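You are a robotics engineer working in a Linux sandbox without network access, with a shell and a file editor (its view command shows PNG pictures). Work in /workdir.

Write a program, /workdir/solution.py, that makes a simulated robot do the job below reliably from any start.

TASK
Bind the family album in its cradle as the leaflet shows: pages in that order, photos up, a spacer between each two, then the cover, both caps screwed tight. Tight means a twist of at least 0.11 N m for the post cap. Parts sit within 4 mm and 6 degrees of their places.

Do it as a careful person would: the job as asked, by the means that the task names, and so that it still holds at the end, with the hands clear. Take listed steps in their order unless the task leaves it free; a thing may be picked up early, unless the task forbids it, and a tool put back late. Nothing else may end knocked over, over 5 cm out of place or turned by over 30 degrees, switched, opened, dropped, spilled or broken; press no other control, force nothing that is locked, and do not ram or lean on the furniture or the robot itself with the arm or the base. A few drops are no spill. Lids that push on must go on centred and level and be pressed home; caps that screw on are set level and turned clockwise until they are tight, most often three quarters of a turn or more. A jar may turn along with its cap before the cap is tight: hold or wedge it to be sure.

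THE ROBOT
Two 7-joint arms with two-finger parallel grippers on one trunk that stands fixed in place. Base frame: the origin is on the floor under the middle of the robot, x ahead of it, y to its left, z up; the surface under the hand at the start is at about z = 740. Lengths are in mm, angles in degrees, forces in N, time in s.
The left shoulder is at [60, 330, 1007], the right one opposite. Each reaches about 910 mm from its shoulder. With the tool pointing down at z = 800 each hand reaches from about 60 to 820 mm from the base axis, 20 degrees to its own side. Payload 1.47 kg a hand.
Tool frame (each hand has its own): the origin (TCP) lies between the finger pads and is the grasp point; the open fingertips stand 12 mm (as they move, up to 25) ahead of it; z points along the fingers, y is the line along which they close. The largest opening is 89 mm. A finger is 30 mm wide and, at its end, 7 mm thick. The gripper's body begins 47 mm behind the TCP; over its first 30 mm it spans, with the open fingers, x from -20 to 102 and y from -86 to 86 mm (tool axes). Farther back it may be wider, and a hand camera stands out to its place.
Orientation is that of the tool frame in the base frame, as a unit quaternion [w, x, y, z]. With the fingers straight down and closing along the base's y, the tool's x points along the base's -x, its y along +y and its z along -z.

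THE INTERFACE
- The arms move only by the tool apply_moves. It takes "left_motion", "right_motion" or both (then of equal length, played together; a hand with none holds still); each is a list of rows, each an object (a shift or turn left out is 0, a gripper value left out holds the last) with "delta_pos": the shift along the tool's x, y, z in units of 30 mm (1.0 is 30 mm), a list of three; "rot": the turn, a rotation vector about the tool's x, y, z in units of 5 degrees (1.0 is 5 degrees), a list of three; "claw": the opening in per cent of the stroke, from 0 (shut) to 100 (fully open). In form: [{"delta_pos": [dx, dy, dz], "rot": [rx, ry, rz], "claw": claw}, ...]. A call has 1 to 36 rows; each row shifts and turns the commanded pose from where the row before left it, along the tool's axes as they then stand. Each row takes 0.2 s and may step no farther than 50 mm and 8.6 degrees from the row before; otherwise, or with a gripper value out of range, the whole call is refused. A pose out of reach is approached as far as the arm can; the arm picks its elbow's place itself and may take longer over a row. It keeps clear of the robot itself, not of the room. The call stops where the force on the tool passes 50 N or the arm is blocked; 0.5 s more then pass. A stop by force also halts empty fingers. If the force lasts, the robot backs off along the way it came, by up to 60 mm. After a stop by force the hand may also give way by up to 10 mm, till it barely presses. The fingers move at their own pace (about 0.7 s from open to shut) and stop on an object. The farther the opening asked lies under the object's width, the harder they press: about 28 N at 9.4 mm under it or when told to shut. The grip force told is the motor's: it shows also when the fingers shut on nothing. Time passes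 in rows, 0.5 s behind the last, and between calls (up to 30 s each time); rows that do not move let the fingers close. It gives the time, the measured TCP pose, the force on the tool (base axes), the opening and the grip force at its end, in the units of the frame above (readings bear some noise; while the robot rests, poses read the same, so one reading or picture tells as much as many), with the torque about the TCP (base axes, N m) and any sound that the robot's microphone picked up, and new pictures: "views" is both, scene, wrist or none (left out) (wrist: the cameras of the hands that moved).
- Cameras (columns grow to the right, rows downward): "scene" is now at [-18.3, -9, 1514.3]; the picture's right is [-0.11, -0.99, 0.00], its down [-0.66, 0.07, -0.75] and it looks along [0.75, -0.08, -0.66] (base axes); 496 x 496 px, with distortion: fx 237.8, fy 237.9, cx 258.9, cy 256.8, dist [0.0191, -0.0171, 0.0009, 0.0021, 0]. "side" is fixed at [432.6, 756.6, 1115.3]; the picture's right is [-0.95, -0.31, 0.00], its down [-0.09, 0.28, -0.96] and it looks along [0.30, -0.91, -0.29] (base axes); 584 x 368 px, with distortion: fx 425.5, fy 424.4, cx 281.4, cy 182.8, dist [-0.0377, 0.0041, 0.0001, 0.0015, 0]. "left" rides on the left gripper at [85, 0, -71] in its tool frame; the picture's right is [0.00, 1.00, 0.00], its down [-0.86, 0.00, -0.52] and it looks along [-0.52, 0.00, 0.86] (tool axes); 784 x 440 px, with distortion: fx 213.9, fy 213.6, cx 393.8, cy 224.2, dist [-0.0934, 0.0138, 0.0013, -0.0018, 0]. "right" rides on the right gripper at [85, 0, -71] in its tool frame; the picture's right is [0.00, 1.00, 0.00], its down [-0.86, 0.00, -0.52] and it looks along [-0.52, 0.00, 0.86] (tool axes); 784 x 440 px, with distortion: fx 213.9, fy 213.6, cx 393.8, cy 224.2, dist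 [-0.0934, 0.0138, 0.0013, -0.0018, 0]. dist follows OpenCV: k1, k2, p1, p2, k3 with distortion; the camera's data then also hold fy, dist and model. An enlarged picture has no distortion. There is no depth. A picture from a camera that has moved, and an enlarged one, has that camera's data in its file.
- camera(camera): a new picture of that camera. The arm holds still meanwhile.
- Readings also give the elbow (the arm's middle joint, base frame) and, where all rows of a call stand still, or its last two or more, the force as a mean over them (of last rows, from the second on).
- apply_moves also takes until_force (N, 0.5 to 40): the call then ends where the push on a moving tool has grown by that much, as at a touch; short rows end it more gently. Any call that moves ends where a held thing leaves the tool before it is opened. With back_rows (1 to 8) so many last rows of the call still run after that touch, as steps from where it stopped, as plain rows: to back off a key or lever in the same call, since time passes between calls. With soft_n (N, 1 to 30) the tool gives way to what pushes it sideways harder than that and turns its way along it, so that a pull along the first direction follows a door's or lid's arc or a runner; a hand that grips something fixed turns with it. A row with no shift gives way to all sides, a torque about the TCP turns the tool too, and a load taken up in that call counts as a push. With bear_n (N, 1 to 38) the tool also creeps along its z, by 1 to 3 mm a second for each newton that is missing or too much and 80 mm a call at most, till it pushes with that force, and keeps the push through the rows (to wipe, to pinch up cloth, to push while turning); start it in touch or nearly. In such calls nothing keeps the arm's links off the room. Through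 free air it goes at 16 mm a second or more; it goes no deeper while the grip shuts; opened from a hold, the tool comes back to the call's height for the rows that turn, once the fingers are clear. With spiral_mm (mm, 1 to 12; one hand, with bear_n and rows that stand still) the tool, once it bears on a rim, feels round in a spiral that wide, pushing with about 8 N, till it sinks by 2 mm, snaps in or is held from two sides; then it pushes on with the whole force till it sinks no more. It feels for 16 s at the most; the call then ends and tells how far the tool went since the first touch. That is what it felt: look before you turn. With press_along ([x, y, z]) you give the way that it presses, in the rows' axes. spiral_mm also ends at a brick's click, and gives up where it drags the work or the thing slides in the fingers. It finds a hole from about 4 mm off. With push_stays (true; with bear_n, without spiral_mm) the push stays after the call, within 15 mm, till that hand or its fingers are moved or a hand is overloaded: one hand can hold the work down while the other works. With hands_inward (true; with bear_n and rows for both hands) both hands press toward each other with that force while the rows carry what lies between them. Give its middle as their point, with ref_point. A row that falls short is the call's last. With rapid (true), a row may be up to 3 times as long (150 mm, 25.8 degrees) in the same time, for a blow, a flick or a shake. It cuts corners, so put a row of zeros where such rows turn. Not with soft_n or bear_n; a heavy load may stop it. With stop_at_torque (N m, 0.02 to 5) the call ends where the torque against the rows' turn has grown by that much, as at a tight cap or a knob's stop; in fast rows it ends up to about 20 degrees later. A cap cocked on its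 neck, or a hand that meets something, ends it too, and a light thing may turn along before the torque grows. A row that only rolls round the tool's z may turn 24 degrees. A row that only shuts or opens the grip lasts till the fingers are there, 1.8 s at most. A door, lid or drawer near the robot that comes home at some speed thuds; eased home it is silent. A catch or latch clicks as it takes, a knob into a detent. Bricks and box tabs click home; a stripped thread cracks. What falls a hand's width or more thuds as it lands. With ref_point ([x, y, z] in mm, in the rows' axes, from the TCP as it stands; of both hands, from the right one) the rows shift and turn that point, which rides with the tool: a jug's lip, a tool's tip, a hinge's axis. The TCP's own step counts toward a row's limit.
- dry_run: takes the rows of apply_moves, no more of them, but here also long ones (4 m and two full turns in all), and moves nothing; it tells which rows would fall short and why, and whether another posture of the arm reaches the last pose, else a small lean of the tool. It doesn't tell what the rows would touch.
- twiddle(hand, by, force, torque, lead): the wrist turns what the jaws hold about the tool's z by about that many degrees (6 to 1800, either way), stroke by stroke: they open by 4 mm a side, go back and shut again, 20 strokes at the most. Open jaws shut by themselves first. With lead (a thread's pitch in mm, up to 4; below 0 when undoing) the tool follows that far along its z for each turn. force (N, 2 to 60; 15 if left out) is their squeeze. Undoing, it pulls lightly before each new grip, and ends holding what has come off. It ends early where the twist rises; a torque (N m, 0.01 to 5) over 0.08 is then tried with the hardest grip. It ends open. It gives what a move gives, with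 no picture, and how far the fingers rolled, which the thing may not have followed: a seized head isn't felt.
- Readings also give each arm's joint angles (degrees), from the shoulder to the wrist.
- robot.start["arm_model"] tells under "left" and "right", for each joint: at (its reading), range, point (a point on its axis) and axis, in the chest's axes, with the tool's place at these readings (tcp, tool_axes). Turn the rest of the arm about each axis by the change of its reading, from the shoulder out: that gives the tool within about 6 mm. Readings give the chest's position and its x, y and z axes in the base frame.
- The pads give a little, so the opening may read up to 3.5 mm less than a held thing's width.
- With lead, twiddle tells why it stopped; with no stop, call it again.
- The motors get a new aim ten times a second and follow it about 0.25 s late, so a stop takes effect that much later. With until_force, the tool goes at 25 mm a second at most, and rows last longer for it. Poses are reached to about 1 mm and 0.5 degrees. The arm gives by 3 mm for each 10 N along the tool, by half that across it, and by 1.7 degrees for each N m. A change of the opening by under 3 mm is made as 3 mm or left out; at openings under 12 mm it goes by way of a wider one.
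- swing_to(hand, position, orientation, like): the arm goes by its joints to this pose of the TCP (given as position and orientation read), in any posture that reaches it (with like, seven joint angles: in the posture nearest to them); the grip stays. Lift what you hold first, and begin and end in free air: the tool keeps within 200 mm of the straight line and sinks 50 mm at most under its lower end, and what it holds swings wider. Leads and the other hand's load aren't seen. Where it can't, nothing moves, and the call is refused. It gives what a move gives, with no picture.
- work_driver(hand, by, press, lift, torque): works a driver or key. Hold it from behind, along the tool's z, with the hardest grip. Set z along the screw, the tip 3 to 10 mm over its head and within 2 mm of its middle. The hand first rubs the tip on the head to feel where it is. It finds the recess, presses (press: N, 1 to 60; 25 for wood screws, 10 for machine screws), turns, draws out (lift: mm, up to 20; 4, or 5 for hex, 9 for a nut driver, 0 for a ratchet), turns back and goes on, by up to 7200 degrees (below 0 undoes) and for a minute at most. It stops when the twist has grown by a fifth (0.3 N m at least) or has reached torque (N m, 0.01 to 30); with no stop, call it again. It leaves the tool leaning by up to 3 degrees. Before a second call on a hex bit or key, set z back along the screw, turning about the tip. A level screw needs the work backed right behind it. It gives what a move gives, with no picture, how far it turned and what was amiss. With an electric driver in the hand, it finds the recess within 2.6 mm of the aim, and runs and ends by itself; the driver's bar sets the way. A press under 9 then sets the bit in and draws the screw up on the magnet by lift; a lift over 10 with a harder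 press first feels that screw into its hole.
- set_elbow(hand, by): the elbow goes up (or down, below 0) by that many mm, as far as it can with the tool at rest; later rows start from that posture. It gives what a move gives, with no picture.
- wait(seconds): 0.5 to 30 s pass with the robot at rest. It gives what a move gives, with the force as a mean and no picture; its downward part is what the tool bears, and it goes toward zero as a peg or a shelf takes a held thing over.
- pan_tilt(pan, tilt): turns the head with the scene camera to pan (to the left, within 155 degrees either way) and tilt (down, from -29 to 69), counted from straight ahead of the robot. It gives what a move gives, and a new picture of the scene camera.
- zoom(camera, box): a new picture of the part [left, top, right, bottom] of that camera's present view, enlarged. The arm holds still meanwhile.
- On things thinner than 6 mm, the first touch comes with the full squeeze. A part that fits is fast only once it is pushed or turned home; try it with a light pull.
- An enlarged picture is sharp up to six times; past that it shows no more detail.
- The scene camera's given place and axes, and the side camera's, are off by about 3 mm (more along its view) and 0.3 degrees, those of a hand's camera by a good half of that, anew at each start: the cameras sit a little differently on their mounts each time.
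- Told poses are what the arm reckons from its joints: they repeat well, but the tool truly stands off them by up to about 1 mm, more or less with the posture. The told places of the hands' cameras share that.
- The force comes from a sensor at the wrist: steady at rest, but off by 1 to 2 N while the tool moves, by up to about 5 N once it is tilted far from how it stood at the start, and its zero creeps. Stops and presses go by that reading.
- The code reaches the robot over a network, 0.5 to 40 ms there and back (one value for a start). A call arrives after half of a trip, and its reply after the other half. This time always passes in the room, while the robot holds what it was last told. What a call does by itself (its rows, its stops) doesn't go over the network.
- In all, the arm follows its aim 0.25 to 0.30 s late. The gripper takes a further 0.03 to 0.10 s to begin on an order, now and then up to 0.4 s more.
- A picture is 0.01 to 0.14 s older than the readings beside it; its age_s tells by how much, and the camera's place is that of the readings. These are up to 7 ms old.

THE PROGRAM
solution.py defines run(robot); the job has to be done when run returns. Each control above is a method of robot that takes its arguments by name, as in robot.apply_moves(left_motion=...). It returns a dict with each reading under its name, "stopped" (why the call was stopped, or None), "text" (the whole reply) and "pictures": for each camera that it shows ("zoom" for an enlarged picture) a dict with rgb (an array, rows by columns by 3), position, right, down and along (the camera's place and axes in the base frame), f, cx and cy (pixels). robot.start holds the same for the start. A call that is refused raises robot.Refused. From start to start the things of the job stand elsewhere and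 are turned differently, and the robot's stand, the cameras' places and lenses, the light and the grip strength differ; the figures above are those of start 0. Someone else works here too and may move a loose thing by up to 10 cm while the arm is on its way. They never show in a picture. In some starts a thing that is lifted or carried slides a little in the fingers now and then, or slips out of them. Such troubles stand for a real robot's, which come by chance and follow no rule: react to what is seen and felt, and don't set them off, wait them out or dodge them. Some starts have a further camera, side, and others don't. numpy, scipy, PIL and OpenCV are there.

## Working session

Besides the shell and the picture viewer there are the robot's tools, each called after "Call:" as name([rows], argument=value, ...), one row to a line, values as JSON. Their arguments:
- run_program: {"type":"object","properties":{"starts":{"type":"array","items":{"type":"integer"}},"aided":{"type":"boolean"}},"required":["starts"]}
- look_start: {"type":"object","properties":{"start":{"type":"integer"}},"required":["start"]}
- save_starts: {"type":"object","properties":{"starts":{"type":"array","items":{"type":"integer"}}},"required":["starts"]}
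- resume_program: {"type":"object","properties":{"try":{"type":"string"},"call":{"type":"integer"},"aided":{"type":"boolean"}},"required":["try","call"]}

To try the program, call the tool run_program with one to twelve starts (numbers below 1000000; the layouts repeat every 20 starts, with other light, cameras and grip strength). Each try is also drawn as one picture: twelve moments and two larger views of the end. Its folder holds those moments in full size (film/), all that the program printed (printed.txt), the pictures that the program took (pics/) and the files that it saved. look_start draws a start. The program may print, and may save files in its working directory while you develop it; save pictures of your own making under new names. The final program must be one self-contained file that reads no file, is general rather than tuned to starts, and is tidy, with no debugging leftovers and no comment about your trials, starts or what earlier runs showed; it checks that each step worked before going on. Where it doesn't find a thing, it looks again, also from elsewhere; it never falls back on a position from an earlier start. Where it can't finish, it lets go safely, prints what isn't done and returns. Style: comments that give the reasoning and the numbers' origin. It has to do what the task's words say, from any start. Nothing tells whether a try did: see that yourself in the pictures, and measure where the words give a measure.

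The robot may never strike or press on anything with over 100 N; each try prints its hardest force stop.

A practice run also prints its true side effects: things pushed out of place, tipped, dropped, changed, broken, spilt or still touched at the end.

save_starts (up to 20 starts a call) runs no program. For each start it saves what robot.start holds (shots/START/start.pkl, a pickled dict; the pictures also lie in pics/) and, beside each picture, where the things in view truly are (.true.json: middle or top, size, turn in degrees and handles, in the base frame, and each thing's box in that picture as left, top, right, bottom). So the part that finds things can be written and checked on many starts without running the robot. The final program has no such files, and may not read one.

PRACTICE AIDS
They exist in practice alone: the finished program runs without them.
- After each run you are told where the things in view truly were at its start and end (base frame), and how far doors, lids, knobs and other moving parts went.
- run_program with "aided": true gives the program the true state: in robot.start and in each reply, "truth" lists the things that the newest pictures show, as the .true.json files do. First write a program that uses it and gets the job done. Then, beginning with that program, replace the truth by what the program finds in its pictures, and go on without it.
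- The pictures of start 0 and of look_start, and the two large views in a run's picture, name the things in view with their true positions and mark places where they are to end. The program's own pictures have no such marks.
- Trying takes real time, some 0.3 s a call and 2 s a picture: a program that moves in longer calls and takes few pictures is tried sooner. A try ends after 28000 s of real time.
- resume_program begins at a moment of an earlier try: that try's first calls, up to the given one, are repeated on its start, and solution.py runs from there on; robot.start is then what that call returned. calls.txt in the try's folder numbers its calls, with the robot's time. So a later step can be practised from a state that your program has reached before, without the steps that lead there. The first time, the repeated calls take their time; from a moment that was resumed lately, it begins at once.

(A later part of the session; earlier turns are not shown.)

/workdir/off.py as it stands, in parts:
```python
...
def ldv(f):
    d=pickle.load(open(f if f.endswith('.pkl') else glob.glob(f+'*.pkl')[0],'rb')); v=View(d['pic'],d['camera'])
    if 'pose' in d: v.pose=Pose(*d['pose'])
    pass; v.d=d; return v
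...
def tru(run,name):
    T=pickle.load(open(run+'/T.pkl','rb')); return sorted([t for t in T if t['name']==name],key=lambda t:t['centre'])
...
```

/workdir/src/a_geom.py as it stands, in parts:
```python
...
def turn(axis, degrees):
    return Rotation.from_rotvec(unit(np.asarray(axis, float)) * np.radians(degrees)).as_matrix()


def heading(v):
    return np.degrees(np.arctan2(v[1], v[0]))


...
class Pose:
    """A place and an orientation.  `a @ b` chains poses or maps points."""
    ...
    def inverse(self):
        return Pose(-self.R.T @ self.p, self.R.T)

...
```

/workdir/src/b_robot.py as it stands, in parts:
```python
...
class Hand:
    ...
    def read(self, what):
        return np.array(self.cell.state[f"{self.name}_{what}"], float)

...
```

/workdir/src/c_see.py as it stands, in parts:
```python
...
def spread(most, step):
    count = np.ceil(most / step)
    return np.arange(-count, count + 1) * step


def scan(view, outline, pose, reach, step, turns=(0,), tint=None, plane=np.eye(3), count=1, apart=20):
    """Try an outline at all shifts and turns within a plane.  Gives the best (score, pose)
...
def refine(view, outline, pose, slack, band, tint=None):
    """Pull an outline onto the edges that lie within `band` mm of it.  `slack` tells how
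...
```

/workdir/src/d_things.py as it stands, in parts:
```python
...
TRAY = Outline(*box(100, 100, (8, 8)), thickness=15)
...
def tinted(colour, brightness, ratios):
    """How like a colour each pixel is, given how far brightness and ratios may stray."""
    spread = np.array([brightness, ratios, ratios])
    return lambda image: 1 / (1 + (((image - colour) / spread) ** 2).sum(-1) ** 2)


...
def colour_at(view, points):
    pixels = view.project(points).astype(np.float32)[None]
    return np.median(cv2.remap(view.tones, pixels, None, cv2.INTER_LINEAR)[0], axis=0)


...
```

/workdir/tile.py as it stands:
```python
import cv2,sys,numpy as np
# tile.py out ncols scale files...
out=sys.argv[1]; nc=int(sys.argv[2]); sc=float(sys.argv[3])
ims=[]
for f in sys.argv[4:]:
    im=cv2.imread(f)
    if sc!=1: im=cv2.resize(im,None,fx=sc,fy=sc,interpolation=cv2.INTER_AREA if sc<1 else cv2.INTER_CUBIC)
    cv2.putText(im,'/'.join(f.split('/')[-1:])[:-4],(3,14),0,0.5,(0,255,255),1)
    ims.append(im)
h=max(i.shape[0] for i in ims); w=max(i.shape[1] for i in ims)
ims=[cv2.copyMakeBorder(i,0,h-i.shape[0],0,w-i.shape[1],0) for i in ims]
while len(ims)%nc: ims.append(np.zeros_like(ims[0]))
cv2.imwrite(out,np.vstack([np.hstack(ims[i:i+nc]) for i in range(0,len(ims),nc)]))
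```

View /workdir/v/a.png

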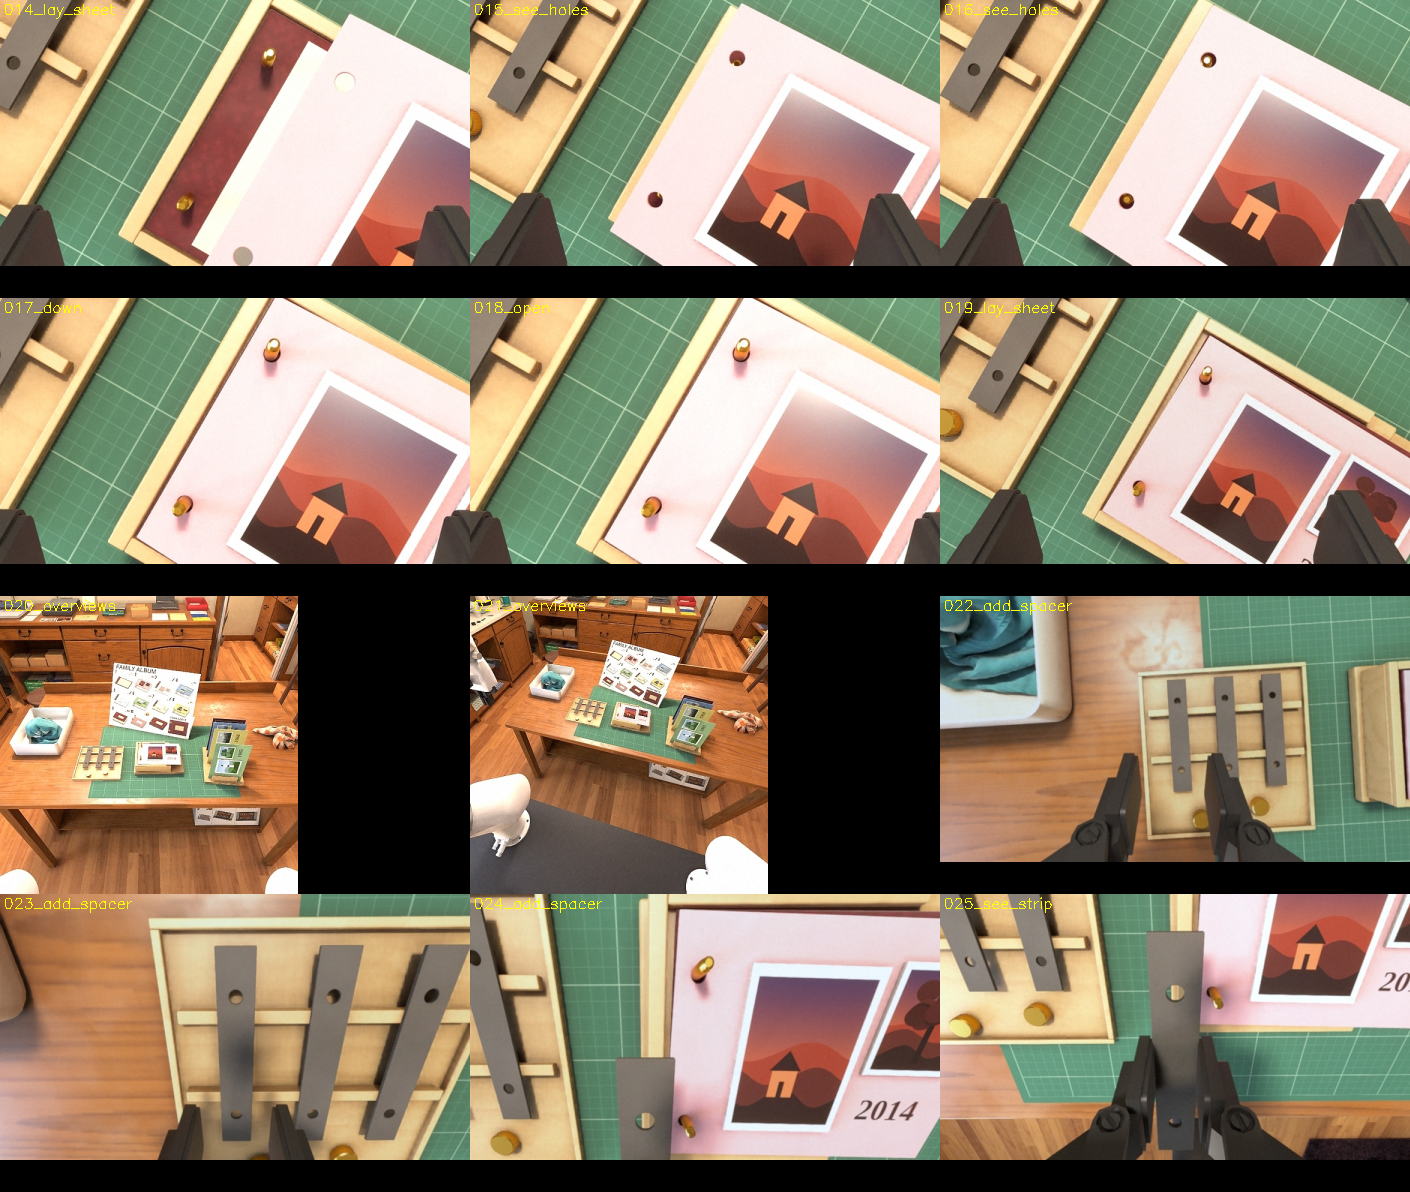

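```bash
cd /workdir; awk '/#32 lay/{f=1} f' runs/018_start0/log.txt | grep -v -e rise -e swing -e draw_sheet: -e pass_sheet: | sed 's/ q\[[^]]*\]//; s/<add_sheet:[0-9]*//; s/<run:[0-9]*//' | cut -c1-150; python tile.py v/a.png 3 0.6 runs/018_start0/03[3-5]*.jpg runs/018_start0/04[0-1]*.jpg runs/018_start0/04[7-9]*.jpg runs/018_start0/050*.jpg
```

```text
   #32 lay_sheet: [-1.14 -0.06 -1.13  0.22]
120 t190 l lay_sheet:871 p[653.9, -70.7, 812.9] F[-1.0, 1.0, 1.5] T[0.16, 0.14, -0.1] w2.0 g24   
122 t192 l lay_sheet:873 p[653.4, -70.7, 812.6] F[-0.7, 0.8, 0.8] T[0.05, 0.16, -0.09] w6.0 g0   
124 t194 l lay_sheet:878 p[652.7, -143.0, 816.9] F[-0.6, 1.0, 1.1] T[0.04, 0.18, -0.12] w6.0 g0   
125 t195 l lay_sheet:879 p[584.2, -67.1, 935.3] F[-1.2, 1.2, 1.0] T[0.05, 0.14, -0.12] w6.0 g0   
   #35 find_posts: 0.45 1.00 p[711.    41.96 813.56] r[0.  0.  0.1]
   #35 locate: lay_sheet 0.84 0.96 p[710.35  41.39 795.  ] r[ 0.   0.  -0.2] moved p[-1.75 -2.91  0.  ] r[0.  0.  0.7]
132 t207 l add_spacer:900 p[691.5, 292.6, 913.4] F[-0.7, 0.2, 1.1] T[-0.03, 0.0, -0.01] w36.0 g0   
   #36 locate: add_spacer 0.75 1.00 p[723.02 174.6  758.  ] r[ 0.   0.  -0.1] moved p[  -4.98 -116.4     0.  ] r[ 0.   0.  -0.1]
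134 t209 l add_spacer:912 p[702.1, 174.6, 822.9] F[0.6, 1.0, 2.1] T[-0.14, 0.07, 0.0] w36.0 g0   
   #37 locate: add_spacer 0.68 1.00 p[721.99 174.5  757.28] r[ 0.   0.  -0.2] moved p[-1.03 -0.11 -0.72] r[ 0.   0.  -0.1]
136 t210 l add_spacer:918 p[719.6, 174.7, 789.5] F[-0.1, 0.1, 0.6] T[-0.02, -0.03, 0.0] w36.0 g0   
137 t212 l add_spacer:919 p[719.6, 173.9, 776.1] F[-0.1, 0.3, 1.0] T[-0.03, -0.01, 0.0] w36.0 g0   
138 t213 l add_spacer:921 p[719.5, 174.0, 776.1] F[-0.1, 0.4, 1.0] T[-0.05, 0.0, 0.0] w22.0 g28   
139 t214 l add_spacer:936 p[719.8, 174.3, 800.8] F[-0.1, 0.3, 0.4] T[-0.03, -0.01, 0.0] w22.0 g28   
141 t216 l add_spacer:938 p[650.0, 69.3, 866.8] F[0.1, 0.7, 0.5] T[-0.09, 0.02, 0.0] w22.0 g28   
   #38 find_posts: 0.54 0.97 p[709.98  43.75 813.73] r[ 0.   0.  -0.1]
   #39 locate: see_strip 0.51 0.96 p[652.77  69.49 848.38] r[-0.1 -0.5 -1. ] moved p[ 0.27 -0.25 -0.32] r[ 0.  -0.5 -0.3]
144 t218 l add_spacer:946 p[707.5, 43.5, 841.6] F[0.1, 0.1, 0.7] T[-0.02, 0.01, 0.0] w22.0 g28   
   #40 locate: see_strip 0.54 0.95 p[710.1   43.67 823.7 ] r[-0.2 -0.3  0. ] moved p[-0.05 -0.02  0.53] r[ 0.  -0.1 -0. ]
   #40 add_spacer: [ 0.12 -0.15  0.12 -0.01]
146 t220 l add_spacer:953 p[707.1, 43.3, 821.5] F[-0.1, 0.1, 0.5] T[-0.01, 0.0, 0.0] w22.0 g28   
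   #40 add_spacer: False [-0.36 -0.2   0.42]
147 t221 l add_spacer:955 p[707.4, 43.5, 821.7] F[0.2, 0.0, 0.6] T[0.0, 0.04, 0.0] w26.7 g0   
148 t222 l add_spacer:956 p[706.9, 42.9, 851.4] F[0.4, 0.4, 0.4] T[-0.07, 0.07, 0.0] w26.7 g0   
149 t224 l add_spacer:958 p[647.9, 53.3, 866.4] F[-0.2, 0.2, 0.6] T[-0.03, -0.02, 0.0] w60.1 g0   
   #41 find_posts: 0.63 1.00 p[709.65  43.08 814.5 ] r[0.  0.  0.1]
   #41 locate: add_spacer 0.75 1.00 p[709.84  43.37 797.56] r[0.  0.  0.1] moved p[-0.14 -0.37 -0.44] r[0.  0.  0.2]
   #43 locate: pass_sheet 0.56 0.90 p[ 514.44  -18.97 1034.56] r[-69.4 -69.2 -68.9] moved p[-0.39  1.63  0.57] r[ 0.  -0.   0.2]
170 t258 l lay_sheet:851 p[656.4, -103.9, 1010.1] F[-0.6, 1.4, 1.2] T[0.06, 0.21, -0.17] w2.0 g25   
171 t260 l lay_sheet:852 p[656.3, -104.4, 859.5] F[-0.9, 0.7, 1.1] T[0.03, 0.18, -0.07] w2.0 g24   
172 t263 r lay_sheet:854 p[678.0, 21.4, 918.8] F[0.7, 0.1, -0.4] T[0.0, 0.06, -0.01] w88.3 g0   
   #44 find_posts: 0.69 1.00 p[711.26  42.36 815.21] r[0. 0. 0.]
174 t265 l lay_sheet:860 p[657.6, -74.2, 850.9] F[-0.5, 1.2, 1.3] T[0.04, 0.21, -0.16] w2.0 g24   
   #45 locate: see_holes 0.92 0.98 p[712.91  42.83 834.62] r[-9.   0.1 -0.2] moved p[ 1.55 -0.01  1.53] r[ 0.  -0.  -0.2]
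   #45 see_holes: 1.00 p[ 1.5  -0.03  2.06] r[ 0.  -0.  -0.2]
176 t266 l lay_sheet:863 p[656.8, -75.4, 836.7] F[-1.0, 0.8, 1.0] T[0.03, 0.17, -0.08] w2.0 g24   
   #46 locate: see_holes 0.88 0.96 p[710.9   42.06 820.45] r[-9.   0.1  0.3] moved p[-0.1  -0.05 -0.63] r[-0. -0.  0.]
   #46 see_holes: 1.00 p[-0.13 -0.05 -0.21] r[-0. -0.  0.]
   #46 lay_sheet: [-0.4  -0.41 -0.4  -0.05]
178 t268 l lay_sheet:871 p[656.7, -75.5, 818.8] F[-0.7, 0.8, 1.1] T[0.08, 0.18, -0.07] w2.0 g24   
180 t269 l lay_sheet:873 p[656.6, -75.6, 818.6] F[-0.9, 0.8, 0.8] T[0.05, 0.17, -0.09] w6.0 g0   
182 t271 l lay_sheet:878 p[657.1, -146.8, 822.7] F[-0.8, 0.5, 1.1] T[0.05, 0.16, -0.04] w5.6 g0   
183 t273 l lay_sheet:879 p[588.3, -71.9, 939.6] F[-0.7, 0.6, 1.4] T[0.06, 0.2, -0.04] w5.6 g0   
   #49 find_posts: 0.54 1.00 p[711.26  41.73 815.31] r[0.  0.  0.1]
   #49 locate: lay_sheet 0.83 0.98 p[710.49  41.28 800.  ] r[0.  0.  0.2] moved p[-0.77 -1.07  0.  ] r[0.  0.  0.2]
190 t285 l add_spacer:900 p[691.7, 292.8, 913.6] F[-0.1, -0.1, 1.6] T[0.01, 0.07, 0.02] w35.6 g0   
   #50 locate: add_spacer 0.50 0.82 p[728.53 230.02 758.  ] r[ 0.   0.  -0.3] moved p[  0.53 -60.98   0.  ] r[ 0.   0.  -0.3]
```

View /workdir/v/a.png

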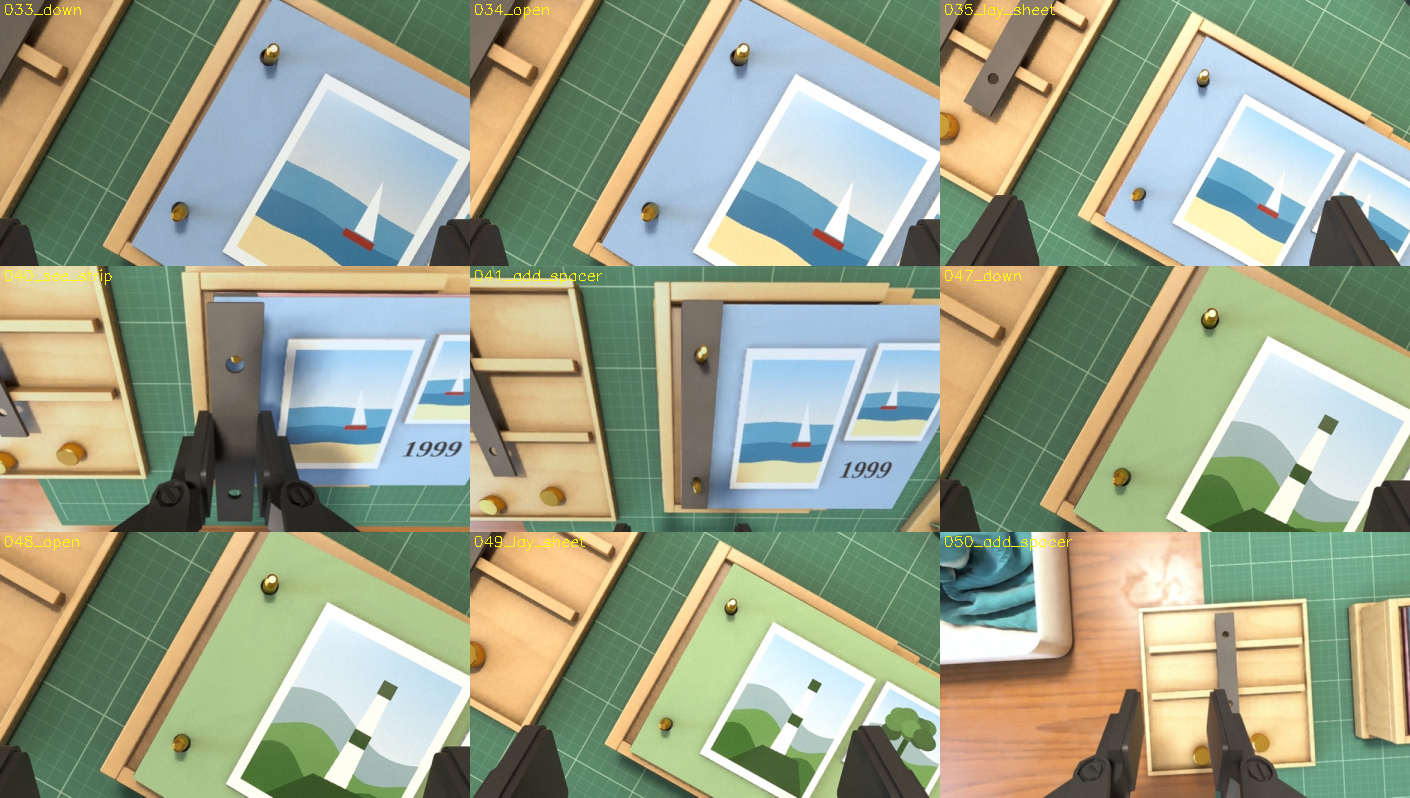

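```bash
cd /workdir; for r in 006 007 008; do echo == $r; tail -25 runs/${r}_start2/printed.txt | cut -c1-200; done; tail -32 runs/008_start2/solution.py
```

```text
== 006
grip left 28 27.7 0.1 F [0.2, -0.1, -0.1] [0.0, 0.04, 0.0] None
line left err [ 0. -1.  0.] ang [-0.02  0.26 -0.44] q [22.7, 11.1, 6.9, 126.8, -1.9, 42.0, -13.7] F [0.5, 0.1, 0.0] w 27.7 None
grip left 0 19.1 25.7 F [0.2, -0.2, 0.3] [-0.03, 0.01, 0.01] None
STROKE 11 None [469.8, 97.7, 835.7] [-0.1, 0.0, 0.0] [-0.01, 0.03, 0.02] -103.1 head pan, tilt: [-2.9, 52.9]
grip left 28 27.7 0.0 F [0.1, 0.1, 0.0] [-0.02, 0.03, 0.01] None
line left err [ 0.3 -0.3  0.5] ang [ 0.26  0.02 -0.23] q [25.8, 11.0, 3.8, 126.7, -1.4, 42.2, -14.2] F [0.1, 0.0, -0.2] w 27.7 None
grip left 0 19.1 25.7 F [0.0, 0.0, 0.0] [0.01, 0.02, 0.02] None
STROKE 12 None [470.4, 97.8, 836.2] [0.3, -0.3, -0.2] [-0.02, 0.04, 0.03] -102.3 head pan, tilt: [-2.9, 52.9]
grip left 28 27.7 0.1 F [0.2, 0.1, -0.2] [-0.02, 0.05, 0.01] None
line left err [-0.8 -0.4  0.6] ang [ 0.12 -0.3  -0.33] q [24.3, 11.1, 5.4, 126.6, -1.8, 42.7, -13.8] F [0.0, 0.1, -0.2] w 27.7 None
grip left 0 19.1 26.0 F [0.0, 0.2, 0.2] [-0.01, 0.0, 0.03] None
STROKE 13 None [469.8, 98.1, 836.7] [-0.1, 0.6, 0.0] [-0.06, -0.04, 0.02] -102.0 head pan, tilt: [-2.9, 52.9]
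grip left 28 27.7 0.1 F [0.1, 0.3, 0.0] [-0.04, 0.03, 0.01] None
line left err [0.1 0.5 0.2] ang [-0.15 -0.06  0.03] q [22.8, 11.2, 6.7, 126.6, -1.6, 42.5, -14.4] F [0.3, 0.0, -0.2] w 27.7 None
grip left 0 19.1 25.8 F [0.0, -0.2, -0.4] [0.0, 0.05, 0.02] None
STROKE 14 None [469.6, 97.6, 835.9] [0.1, 0.2, -0.1] [0.01, -0.01, -0.01] -103.0 head pan, tilt: [-2.9, 52.9]
grip left 28 27.7 0.0 F [-0.1, -0.1, -0.2] [0.0, 0.0, 0.01] None
line left err [-0.2  1.  -0.3] ang [-0.36  0.03 -0.33] q [25.2, 11.1, 4.2, 126.8, -0.6, 42.2, -14.9] F [0.2, -0.1, -0.2] w 27.7 None
grip left 0 19.5 26.4 F [0.0, -0.4, 0.1] [0.0, 0.04, 0.01] None
STROKE 15 None [470.6, 98.7, 835.7] [1.4, 0.1, 0.0] [-0.04, 0.06, 0.12] -102.3 head pan, tilt: [-2.9, 52.9]
grip left 28 27.7 0.1 F [-0.1, 0.3, -0.2] [-0.07, -0.01, 0.01] None
line left err [-0.2 -0.4 -0.1] ang [ 0.04  0.11 -0.33] q [24.0, 11.1, 5.6, 126.9, -1.6, 42.0, -13.9] F [0.1, -0.1, -0.1] w 27.7 None
grip left 0 19.5 26.2 F [0.6, 0.2, 0.2] [-0.01, 0.05, 0.02] None
STROKE 16 stopped in row 3 (left hand): the torque grew by the amount asked; the commanded pose is now the measured one [470.1, 97.7, 835.9] [-1.2, 0.1, 0.3] [-0.01, 0.03, -0.03] -19.3 stopped in row 
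grip left 28 27.7 0.1 F [0.0, -0.1, -0.3] [0.0, 0.0, 0.01] None
== 007
line left err [0.4 0.7 0.3] ang [-0.16  0.16 -0.08] q [8.8, 13.2, -11.5, 129.3, 4.7, 37.9, -96.0] F [-0.2, -0.1, 0.0] w 88.9 None
0 cmd [0. 0. 0.] told [ 0.4  0.1 -0.3] after wait [ 0.5  0.2 -0.3] [-0.002, -0.707, 0.708, -0.001] [522.4 265.1 881.2]
1 cmd [0. 0. 0.] told [ 0.5  0.2 -0.3] after wait [ 0.5  0.2 -0.3] [-0.002, -0.707, 0.708, -0.001] [522.4 265.2 881.2]
2 cmd [ -0. -10.   0.] told [ -0.2 -10.1  -0.1] after wait [-0.2 -9.9  0. ] [-0.002, -0.707, 0.708, -0.001] [521.9 255.1 881.2]
3 cmd [0. 0. 0.] told [ 0.2  0.2 -0.2] after wait [ 0.3  0.  -0.2] [-0.002, -0.707, 0.708, -0.001] [522.6 265.2 881.5]
4 cmd [-10.   0.   0.] told [-10.2   0.4  -0.1] after wait [-9.9 -0.4 -0.2] [-0.002, -0.707, 0.708, -0.001] [511.9 265.2 881.4]
5 cmd [0. 0. 0.] told [ 0.2  0.4 -0.7] after wait [ 0.1  0.4 -0.5] [-0.002, -0.707, 0.708, -0.001] [522.2 265.3 881.1]
6 cmd [-0.  -0.3  0. ] told [ 0.1 -0.6 -0.5] after wait [ 0.1 -0.5 -0.4] [-0.002, -0.707, 0.708, -0.001] [522.3 264.2 881. ]
7 cmd [-0.  -0.6  0. ] told [ 0.1 -0.6 -0.4] after wait [ 0.1 -0.6 -0.4] [-0.002, -0.707, 0.708, -0.001] [522.3 264.3 881.1]
8 cmd [-0.  -0.9  0. ] told [ 0.1 -0.6 -0.4] after wait [ 0.1 -0.6 -0.4] [-0.002, -0.707, 0.708, -0.001] [522.3 264.3 881.1]
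9 cmd [-0.  -1.2  0. ] told [ 0.1 -0.6 -0.4] after wait [ 0.1 -0.6 -0.4] [-0.002, -0.707, 0.708, -0.001] [522.3 264.3 881.1]
10 cmd [-0.  -0.9  0. ] told [ 0.1 -0.6 -0.4] after wait [ 0.1 -0.6 -0.4] [-0.002, -0.707, 0.708, -0.001] [522.3 264.3 881.1]
11 cmd [-0.  -0.6  0. ] told [ 0.1 -0.6 -0.4] after wait [ 0.1 -0.6 -0.4] [-0.002, -0.707, 0.708, -0.001] [522.3 264.3 881.1]
12 cmd [-0.  -0.3  0. ] told [ 0.1 -0.6 -0.4] after wait [ 0.1 -0.6 -0.4] [-0.002, -0.707, 0.708, -0.001] [522.3 264.3 881.1]
13 cmd [0. 0. 0.] told [ 0.   0.6 -0.6] after wait [ 0.   0.6 -0.6] [-0.002, -0.707, 0.708, -0.001] [522.3 265.4 881.1]
14 cmd [-0.5  0.   0. ] told [ 0.   0.5 -0.6] after wait [ 0.   0.6 -0.6] [-0.002, -0.707, 0.708, -0.001] [522.3 265.3 881.1]
15 cmd [-1.  0.  0.] told [-1.   0.5 -0.5] after wait [-1.   0.5 -0.6] [-0.002, -0.707, 0.708, -0.001] [521.4 265.3 881. ]
16 cmd [-0.5  0.   0. ] told [-1.   0.5 -0.5] after wait [-1.   0.5 -0.5] [-0.002, -0.707, 0.708, -0.001] [521.5 265.3 881. ]
17 cmd [0. 0. 0.] told [ 0.2  0.4 -0.4] after wait [ 0.2  0.5 -0.4] [-0.002, -0.707, 0.708, -0.001] [522.2 265.3 880.9]
18 cmd [ 0.  0. 10.] told [-0.3  0.4  9.7] after wait [-0.2  0.4  9.8] [-0.002, -0.707, 0.708, -0.001] [521.6 265.3 891.4]
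19 cmd [0. 0. 0.] told [ 0.6  0.5 -0.1] after wait [0.4 0.6 0. ] [-0.002, -0.707, 0.708, -0.001] [522.7 265.6 881.7]
== 008
[[ 5.2  5.2  5.2  5.2  5.3  5.3  5.4  4.7  4.8  4.8  4.8  5.   4.9  4.9  5.5  5.4]
 [ 0.5  0.5  0.5  0.5  1.6  1.6  1.6  3.   2.9  2.9  2.9  4.1  4.   4.   4.9  4.8]
 [-0.2 -0.2 -0.1 -0.2 -0.  -0.1 -0.1  0.2  0.1  0.2  0.2  0.1 -0.   0.1 -0.1 -0.1]]
pos 2
[[ 5.4  5.4  4.7  5.   5.   5.1  5.2  5.2  5.2  5.4  5.4  5.4  5.1  5.2  5.2  5.2]
 [ 4.8  4.8  5.1  5.   5.   5.   4.9  4.9  4.9  5.2  5.   5.   5.1  5.   5.   5. ]
 [-0.1 -0.1  1.3  1.1  1.1  2.   1.9  1.9  1.9  3.2  3.   3.   4.2  4.2  4.2  4.2]]
rot 0
[[5.3 5.4 5.4 5.4 5.4 5.4 5.1 5.1 5.2 5.2 5.1 5.2 5.3 5.3 5.3 5.3]
 [5.  5.2 5.1 5.1 5.3 5.2 5.3 4.4 4.4 4.4 4.4 4.4 4.5 4.5 4.5 4.6]
 [4.9 5.1 5.1 5.1 5.1 5.1 5.1 5.1 5.  5.1 5.1 4.9 5.1 5.1 5.1 5. ]
 [0.5 0.5 0.5 0.5 1.  1.  1.2 1.6 1.6 1.6 1.6 2.1 2.1 2.1 2.1 2.6]]
rot 2
[[5.3 5.3 5.3 5.3 5.3 5.3 5.3 5.2 5.3 5.3 5.3 5.3 5.3 5.2 5.2 5.3]
 [4.7 4.7 4.7 4.7 4.7 4.7 4.7 4.7 4.7 4.7 4.6 4.6 4.6 4.6 4.6 4.6]
 [5.1 5.  5.1 5.1 5.  5.1 5.1 5.1 5.  5.  5.  5.  5.  5.1 5.  5. ]
 [0.2 0.2 0.2 0.6 0.6 0.6 0.6 1.2 1.2 1.2 1.8 1.8 1.8 2.3 2.3 2.3]]
detour
[[ 5.2  5.1  5.9  6.   6.3  6.8  7.1  7.1  7.5  7.9  8.1  9.   9.   9.2  9.1 10.1]
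 [ 5.2  4.8  5.   4.9  4.5  5.2  4.8  4.6  5.2  4.9  5.1  4.7  5.1  5.   4.8  5. ]
 [ 4.9  4.6  4.3  5.   4.7  4.9  4.7  4.4  4.6  4.8  5.1  4.5  4.9  5.   4.9  4.6]]
swing
[[-0.1  0.4  0.4  0.4  1.8  1.6  1.6  2.6  2.3  2.3  2.3  3.3]
 [ 0.6  0.3  0.3  0.3 -0.2 -0.1 -0.1 -0.1 -0.1 -0.1 -0.1 -0.7]
 [ 0.3  0.1  0.1  0.1  0.1  0.1  0.1 -0.  -0.  -0.  -0.  -0.2]] 87.1
def grip_frame(phi,cam):
    c,s=np.cos(np.radians(phi)),np.sin(np.radians(phi))
    z=np.array([-c,s,0]); x=cam*np.array([-s,-c,0]); y=np.cross(z,x)
    return np.stack([x,y,z],1)
def run(robot):
    b=B(robot)
    Rs=rotm([0,0,1],70)@rotm([0,1,0],-10)@DOWN
    b.line('left',[522,280,900],Rs)
    p0,R0=b.pose('left')
    def go(rows):
        b.call('apply_moves',left_motion=rows)
        p,R=b.pose('left'); return np.r_[R0.T@(p-p0),np.degrees(Rot.from_matrix(R0.T@R).as_rotvec())]
    for ax in range(3):
        o=[]
        for i in range(16):
            d=[0,0,0]; d[ax]=0.3/30; o.append(go([{'delta_pos':d}]))
        print('pos',ax); print(np.array(o).T[:3].round(1))
    for ax in (0,2):
        o=[]
        for i in range(16):
            d=[0,0,0]; d[ax]=0.15/5; o.append(go([{'rot':d}]))
        print('rot',ax); print(np.array(o).T[[0,1,2,3+ax]].round(1))
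    o=[]
    for i in range(16):
        o.append(go([{'delta_pos':[0,0,-5/30]},{'delta_pos':[0.3/30,0,5/30]}]))
    print('detour'); print(np.array(o).T[:3].round(1))
    o=[]
    for i in range(12):
        p=p0+R0@[0.3*i,0,0]
        x,y,z,w=Rot.from_matrix(R0).as_quat()
        b.call('swing_to',hand='left',position=p.tolist(),orientation=[w,x,y,z]); pp,R=b.pose('left'); o.append(R0.T@(pp-p0))
    print('swing'); print(np.array(o).T.round(1),b.last['time'])
```

```bash
cd /workdir; ls runs/013_start20/*.pkl | xargs -n1 basename | tr '\n' ' '; cat > t6.py <<'E'
exec(open('off.py').read())
def DBG(*a): pass
import sys as _sys,time
for run in sorted(glob.glob('runs/013_*')):
    t=tru(run,'binding tray')
    for tag in('survey','tray'):
        v=ldv(glob.glob(run+'/*_%s*.pkl'%tag)[0])
        if not t: print('no truth'); continue
        T=Pose([*t[0]['centre'][:2],755],turn(Z,t[0]['yaw']+90))
        col=colour_at(v,T@np.array([[x,y,0] for x in(-97,97) for y in range(-90,90,10)]))
        col2=colour_at(v,T@np.array([[x,y,-10] for x in(-80,-60,-40) for y in (-80,-10,10,80)]))
        WOOD=tinted((5.35,0.17,0.38),0.6,0.22)
        t0=time.time()
        if tag=='survey': r=scan(v,TRAY,Pose([620,200,755]),320,5,spread(45,3),WOOD,count=2,apart=60)
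        else: r=scan(v,TRAY,Pose(T.p+[30,20,0]),140,3,spread(45,2),WOOD,count=2,apart=60)
        p,s=refine(v,TRAY,r[0][1],(4,4,0,0,0,3),5,WOOD)
        print(run[-7:],tag,col,col2,'%.2f %.2f'%(r[0][0],r[1][0]),(p.p-T.p)[:2],'%.1f %.2f'%(heading((T.inverse()@p).R[:,0]),s),'%.1fs'%(time.time()-t0))
E
python t6.py
```

```text
001_survey.pkl 002_leaflet.pkl 003_rackscene.pkl 004_trayscene.pkl 005_tray.pkl 006_strip.pkl 007_cap.pkl 008_cap.pkl 009_cal.pkl 010_cal.pkl 011_cal.pkl 012_rackhigh.pkl 013_racknear.pkl 014_posts.pkl T.pkl start20 survey [5.13 0.2  0.3 ] [5.07 0.22 0.32] 0.72 0.51 [ 5.75 -1.17] -0.1 1.00 0.4s
start20 tray [5.24 0.18 0.29] [5.13 0.22 0.32] 0.68 0.34 [ 1.87 -0.44] -0.3 0.88 0.4s
start22 survey [5.53 0.01 0.16] [5.44 0.1  0.25] 0.47 0.39 [ 3.39 -0.23] -0.3 0.91 0.4s
start22 tray [5.42 0.03 0.26] [5.45 0.1  0.26] 0.50 0.34 [ 8.21 -2.85] -0.2 0.75 0.4s
no truth
no truth
start25 survey [5.31 0.13 0.29] [5.27 0.2  0.3 ] 0.70 0.44 [ 4.81 -3.58] 0.5 1.00 0.4s
start25 tray [5.26 0.2  0.31] [5.15 0.23 0.32] 0.66 0.36 [ 2.66 -6.25] -0.6 0.78 0.4s
start28 survey [4.94 0.23 0.3 ] [5.21 0.23 0.31] 0.62 0.39 [-2.82  0.9 ] -0.2 1.00 0.4s
start28 tray [5.01 0.23 0.29] [5.24 0.23 0.3 ] 0.44 0.33 [-9.47  5.48] 0.1 0.88 0.4s
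no truth
no truth
no truth
no truth
start36 survey [4.95 0.15 0.32] [5.34 0.13 0.28] 0.65 0.41 [7.34 3.46] -0.8 1.00 0.4s
start36 tray [4.89 0.18 0.34] [5.37 0.12 0.28] 0.78 0.46 [5.37 0.28] -0.9 1.00 0.4s
```

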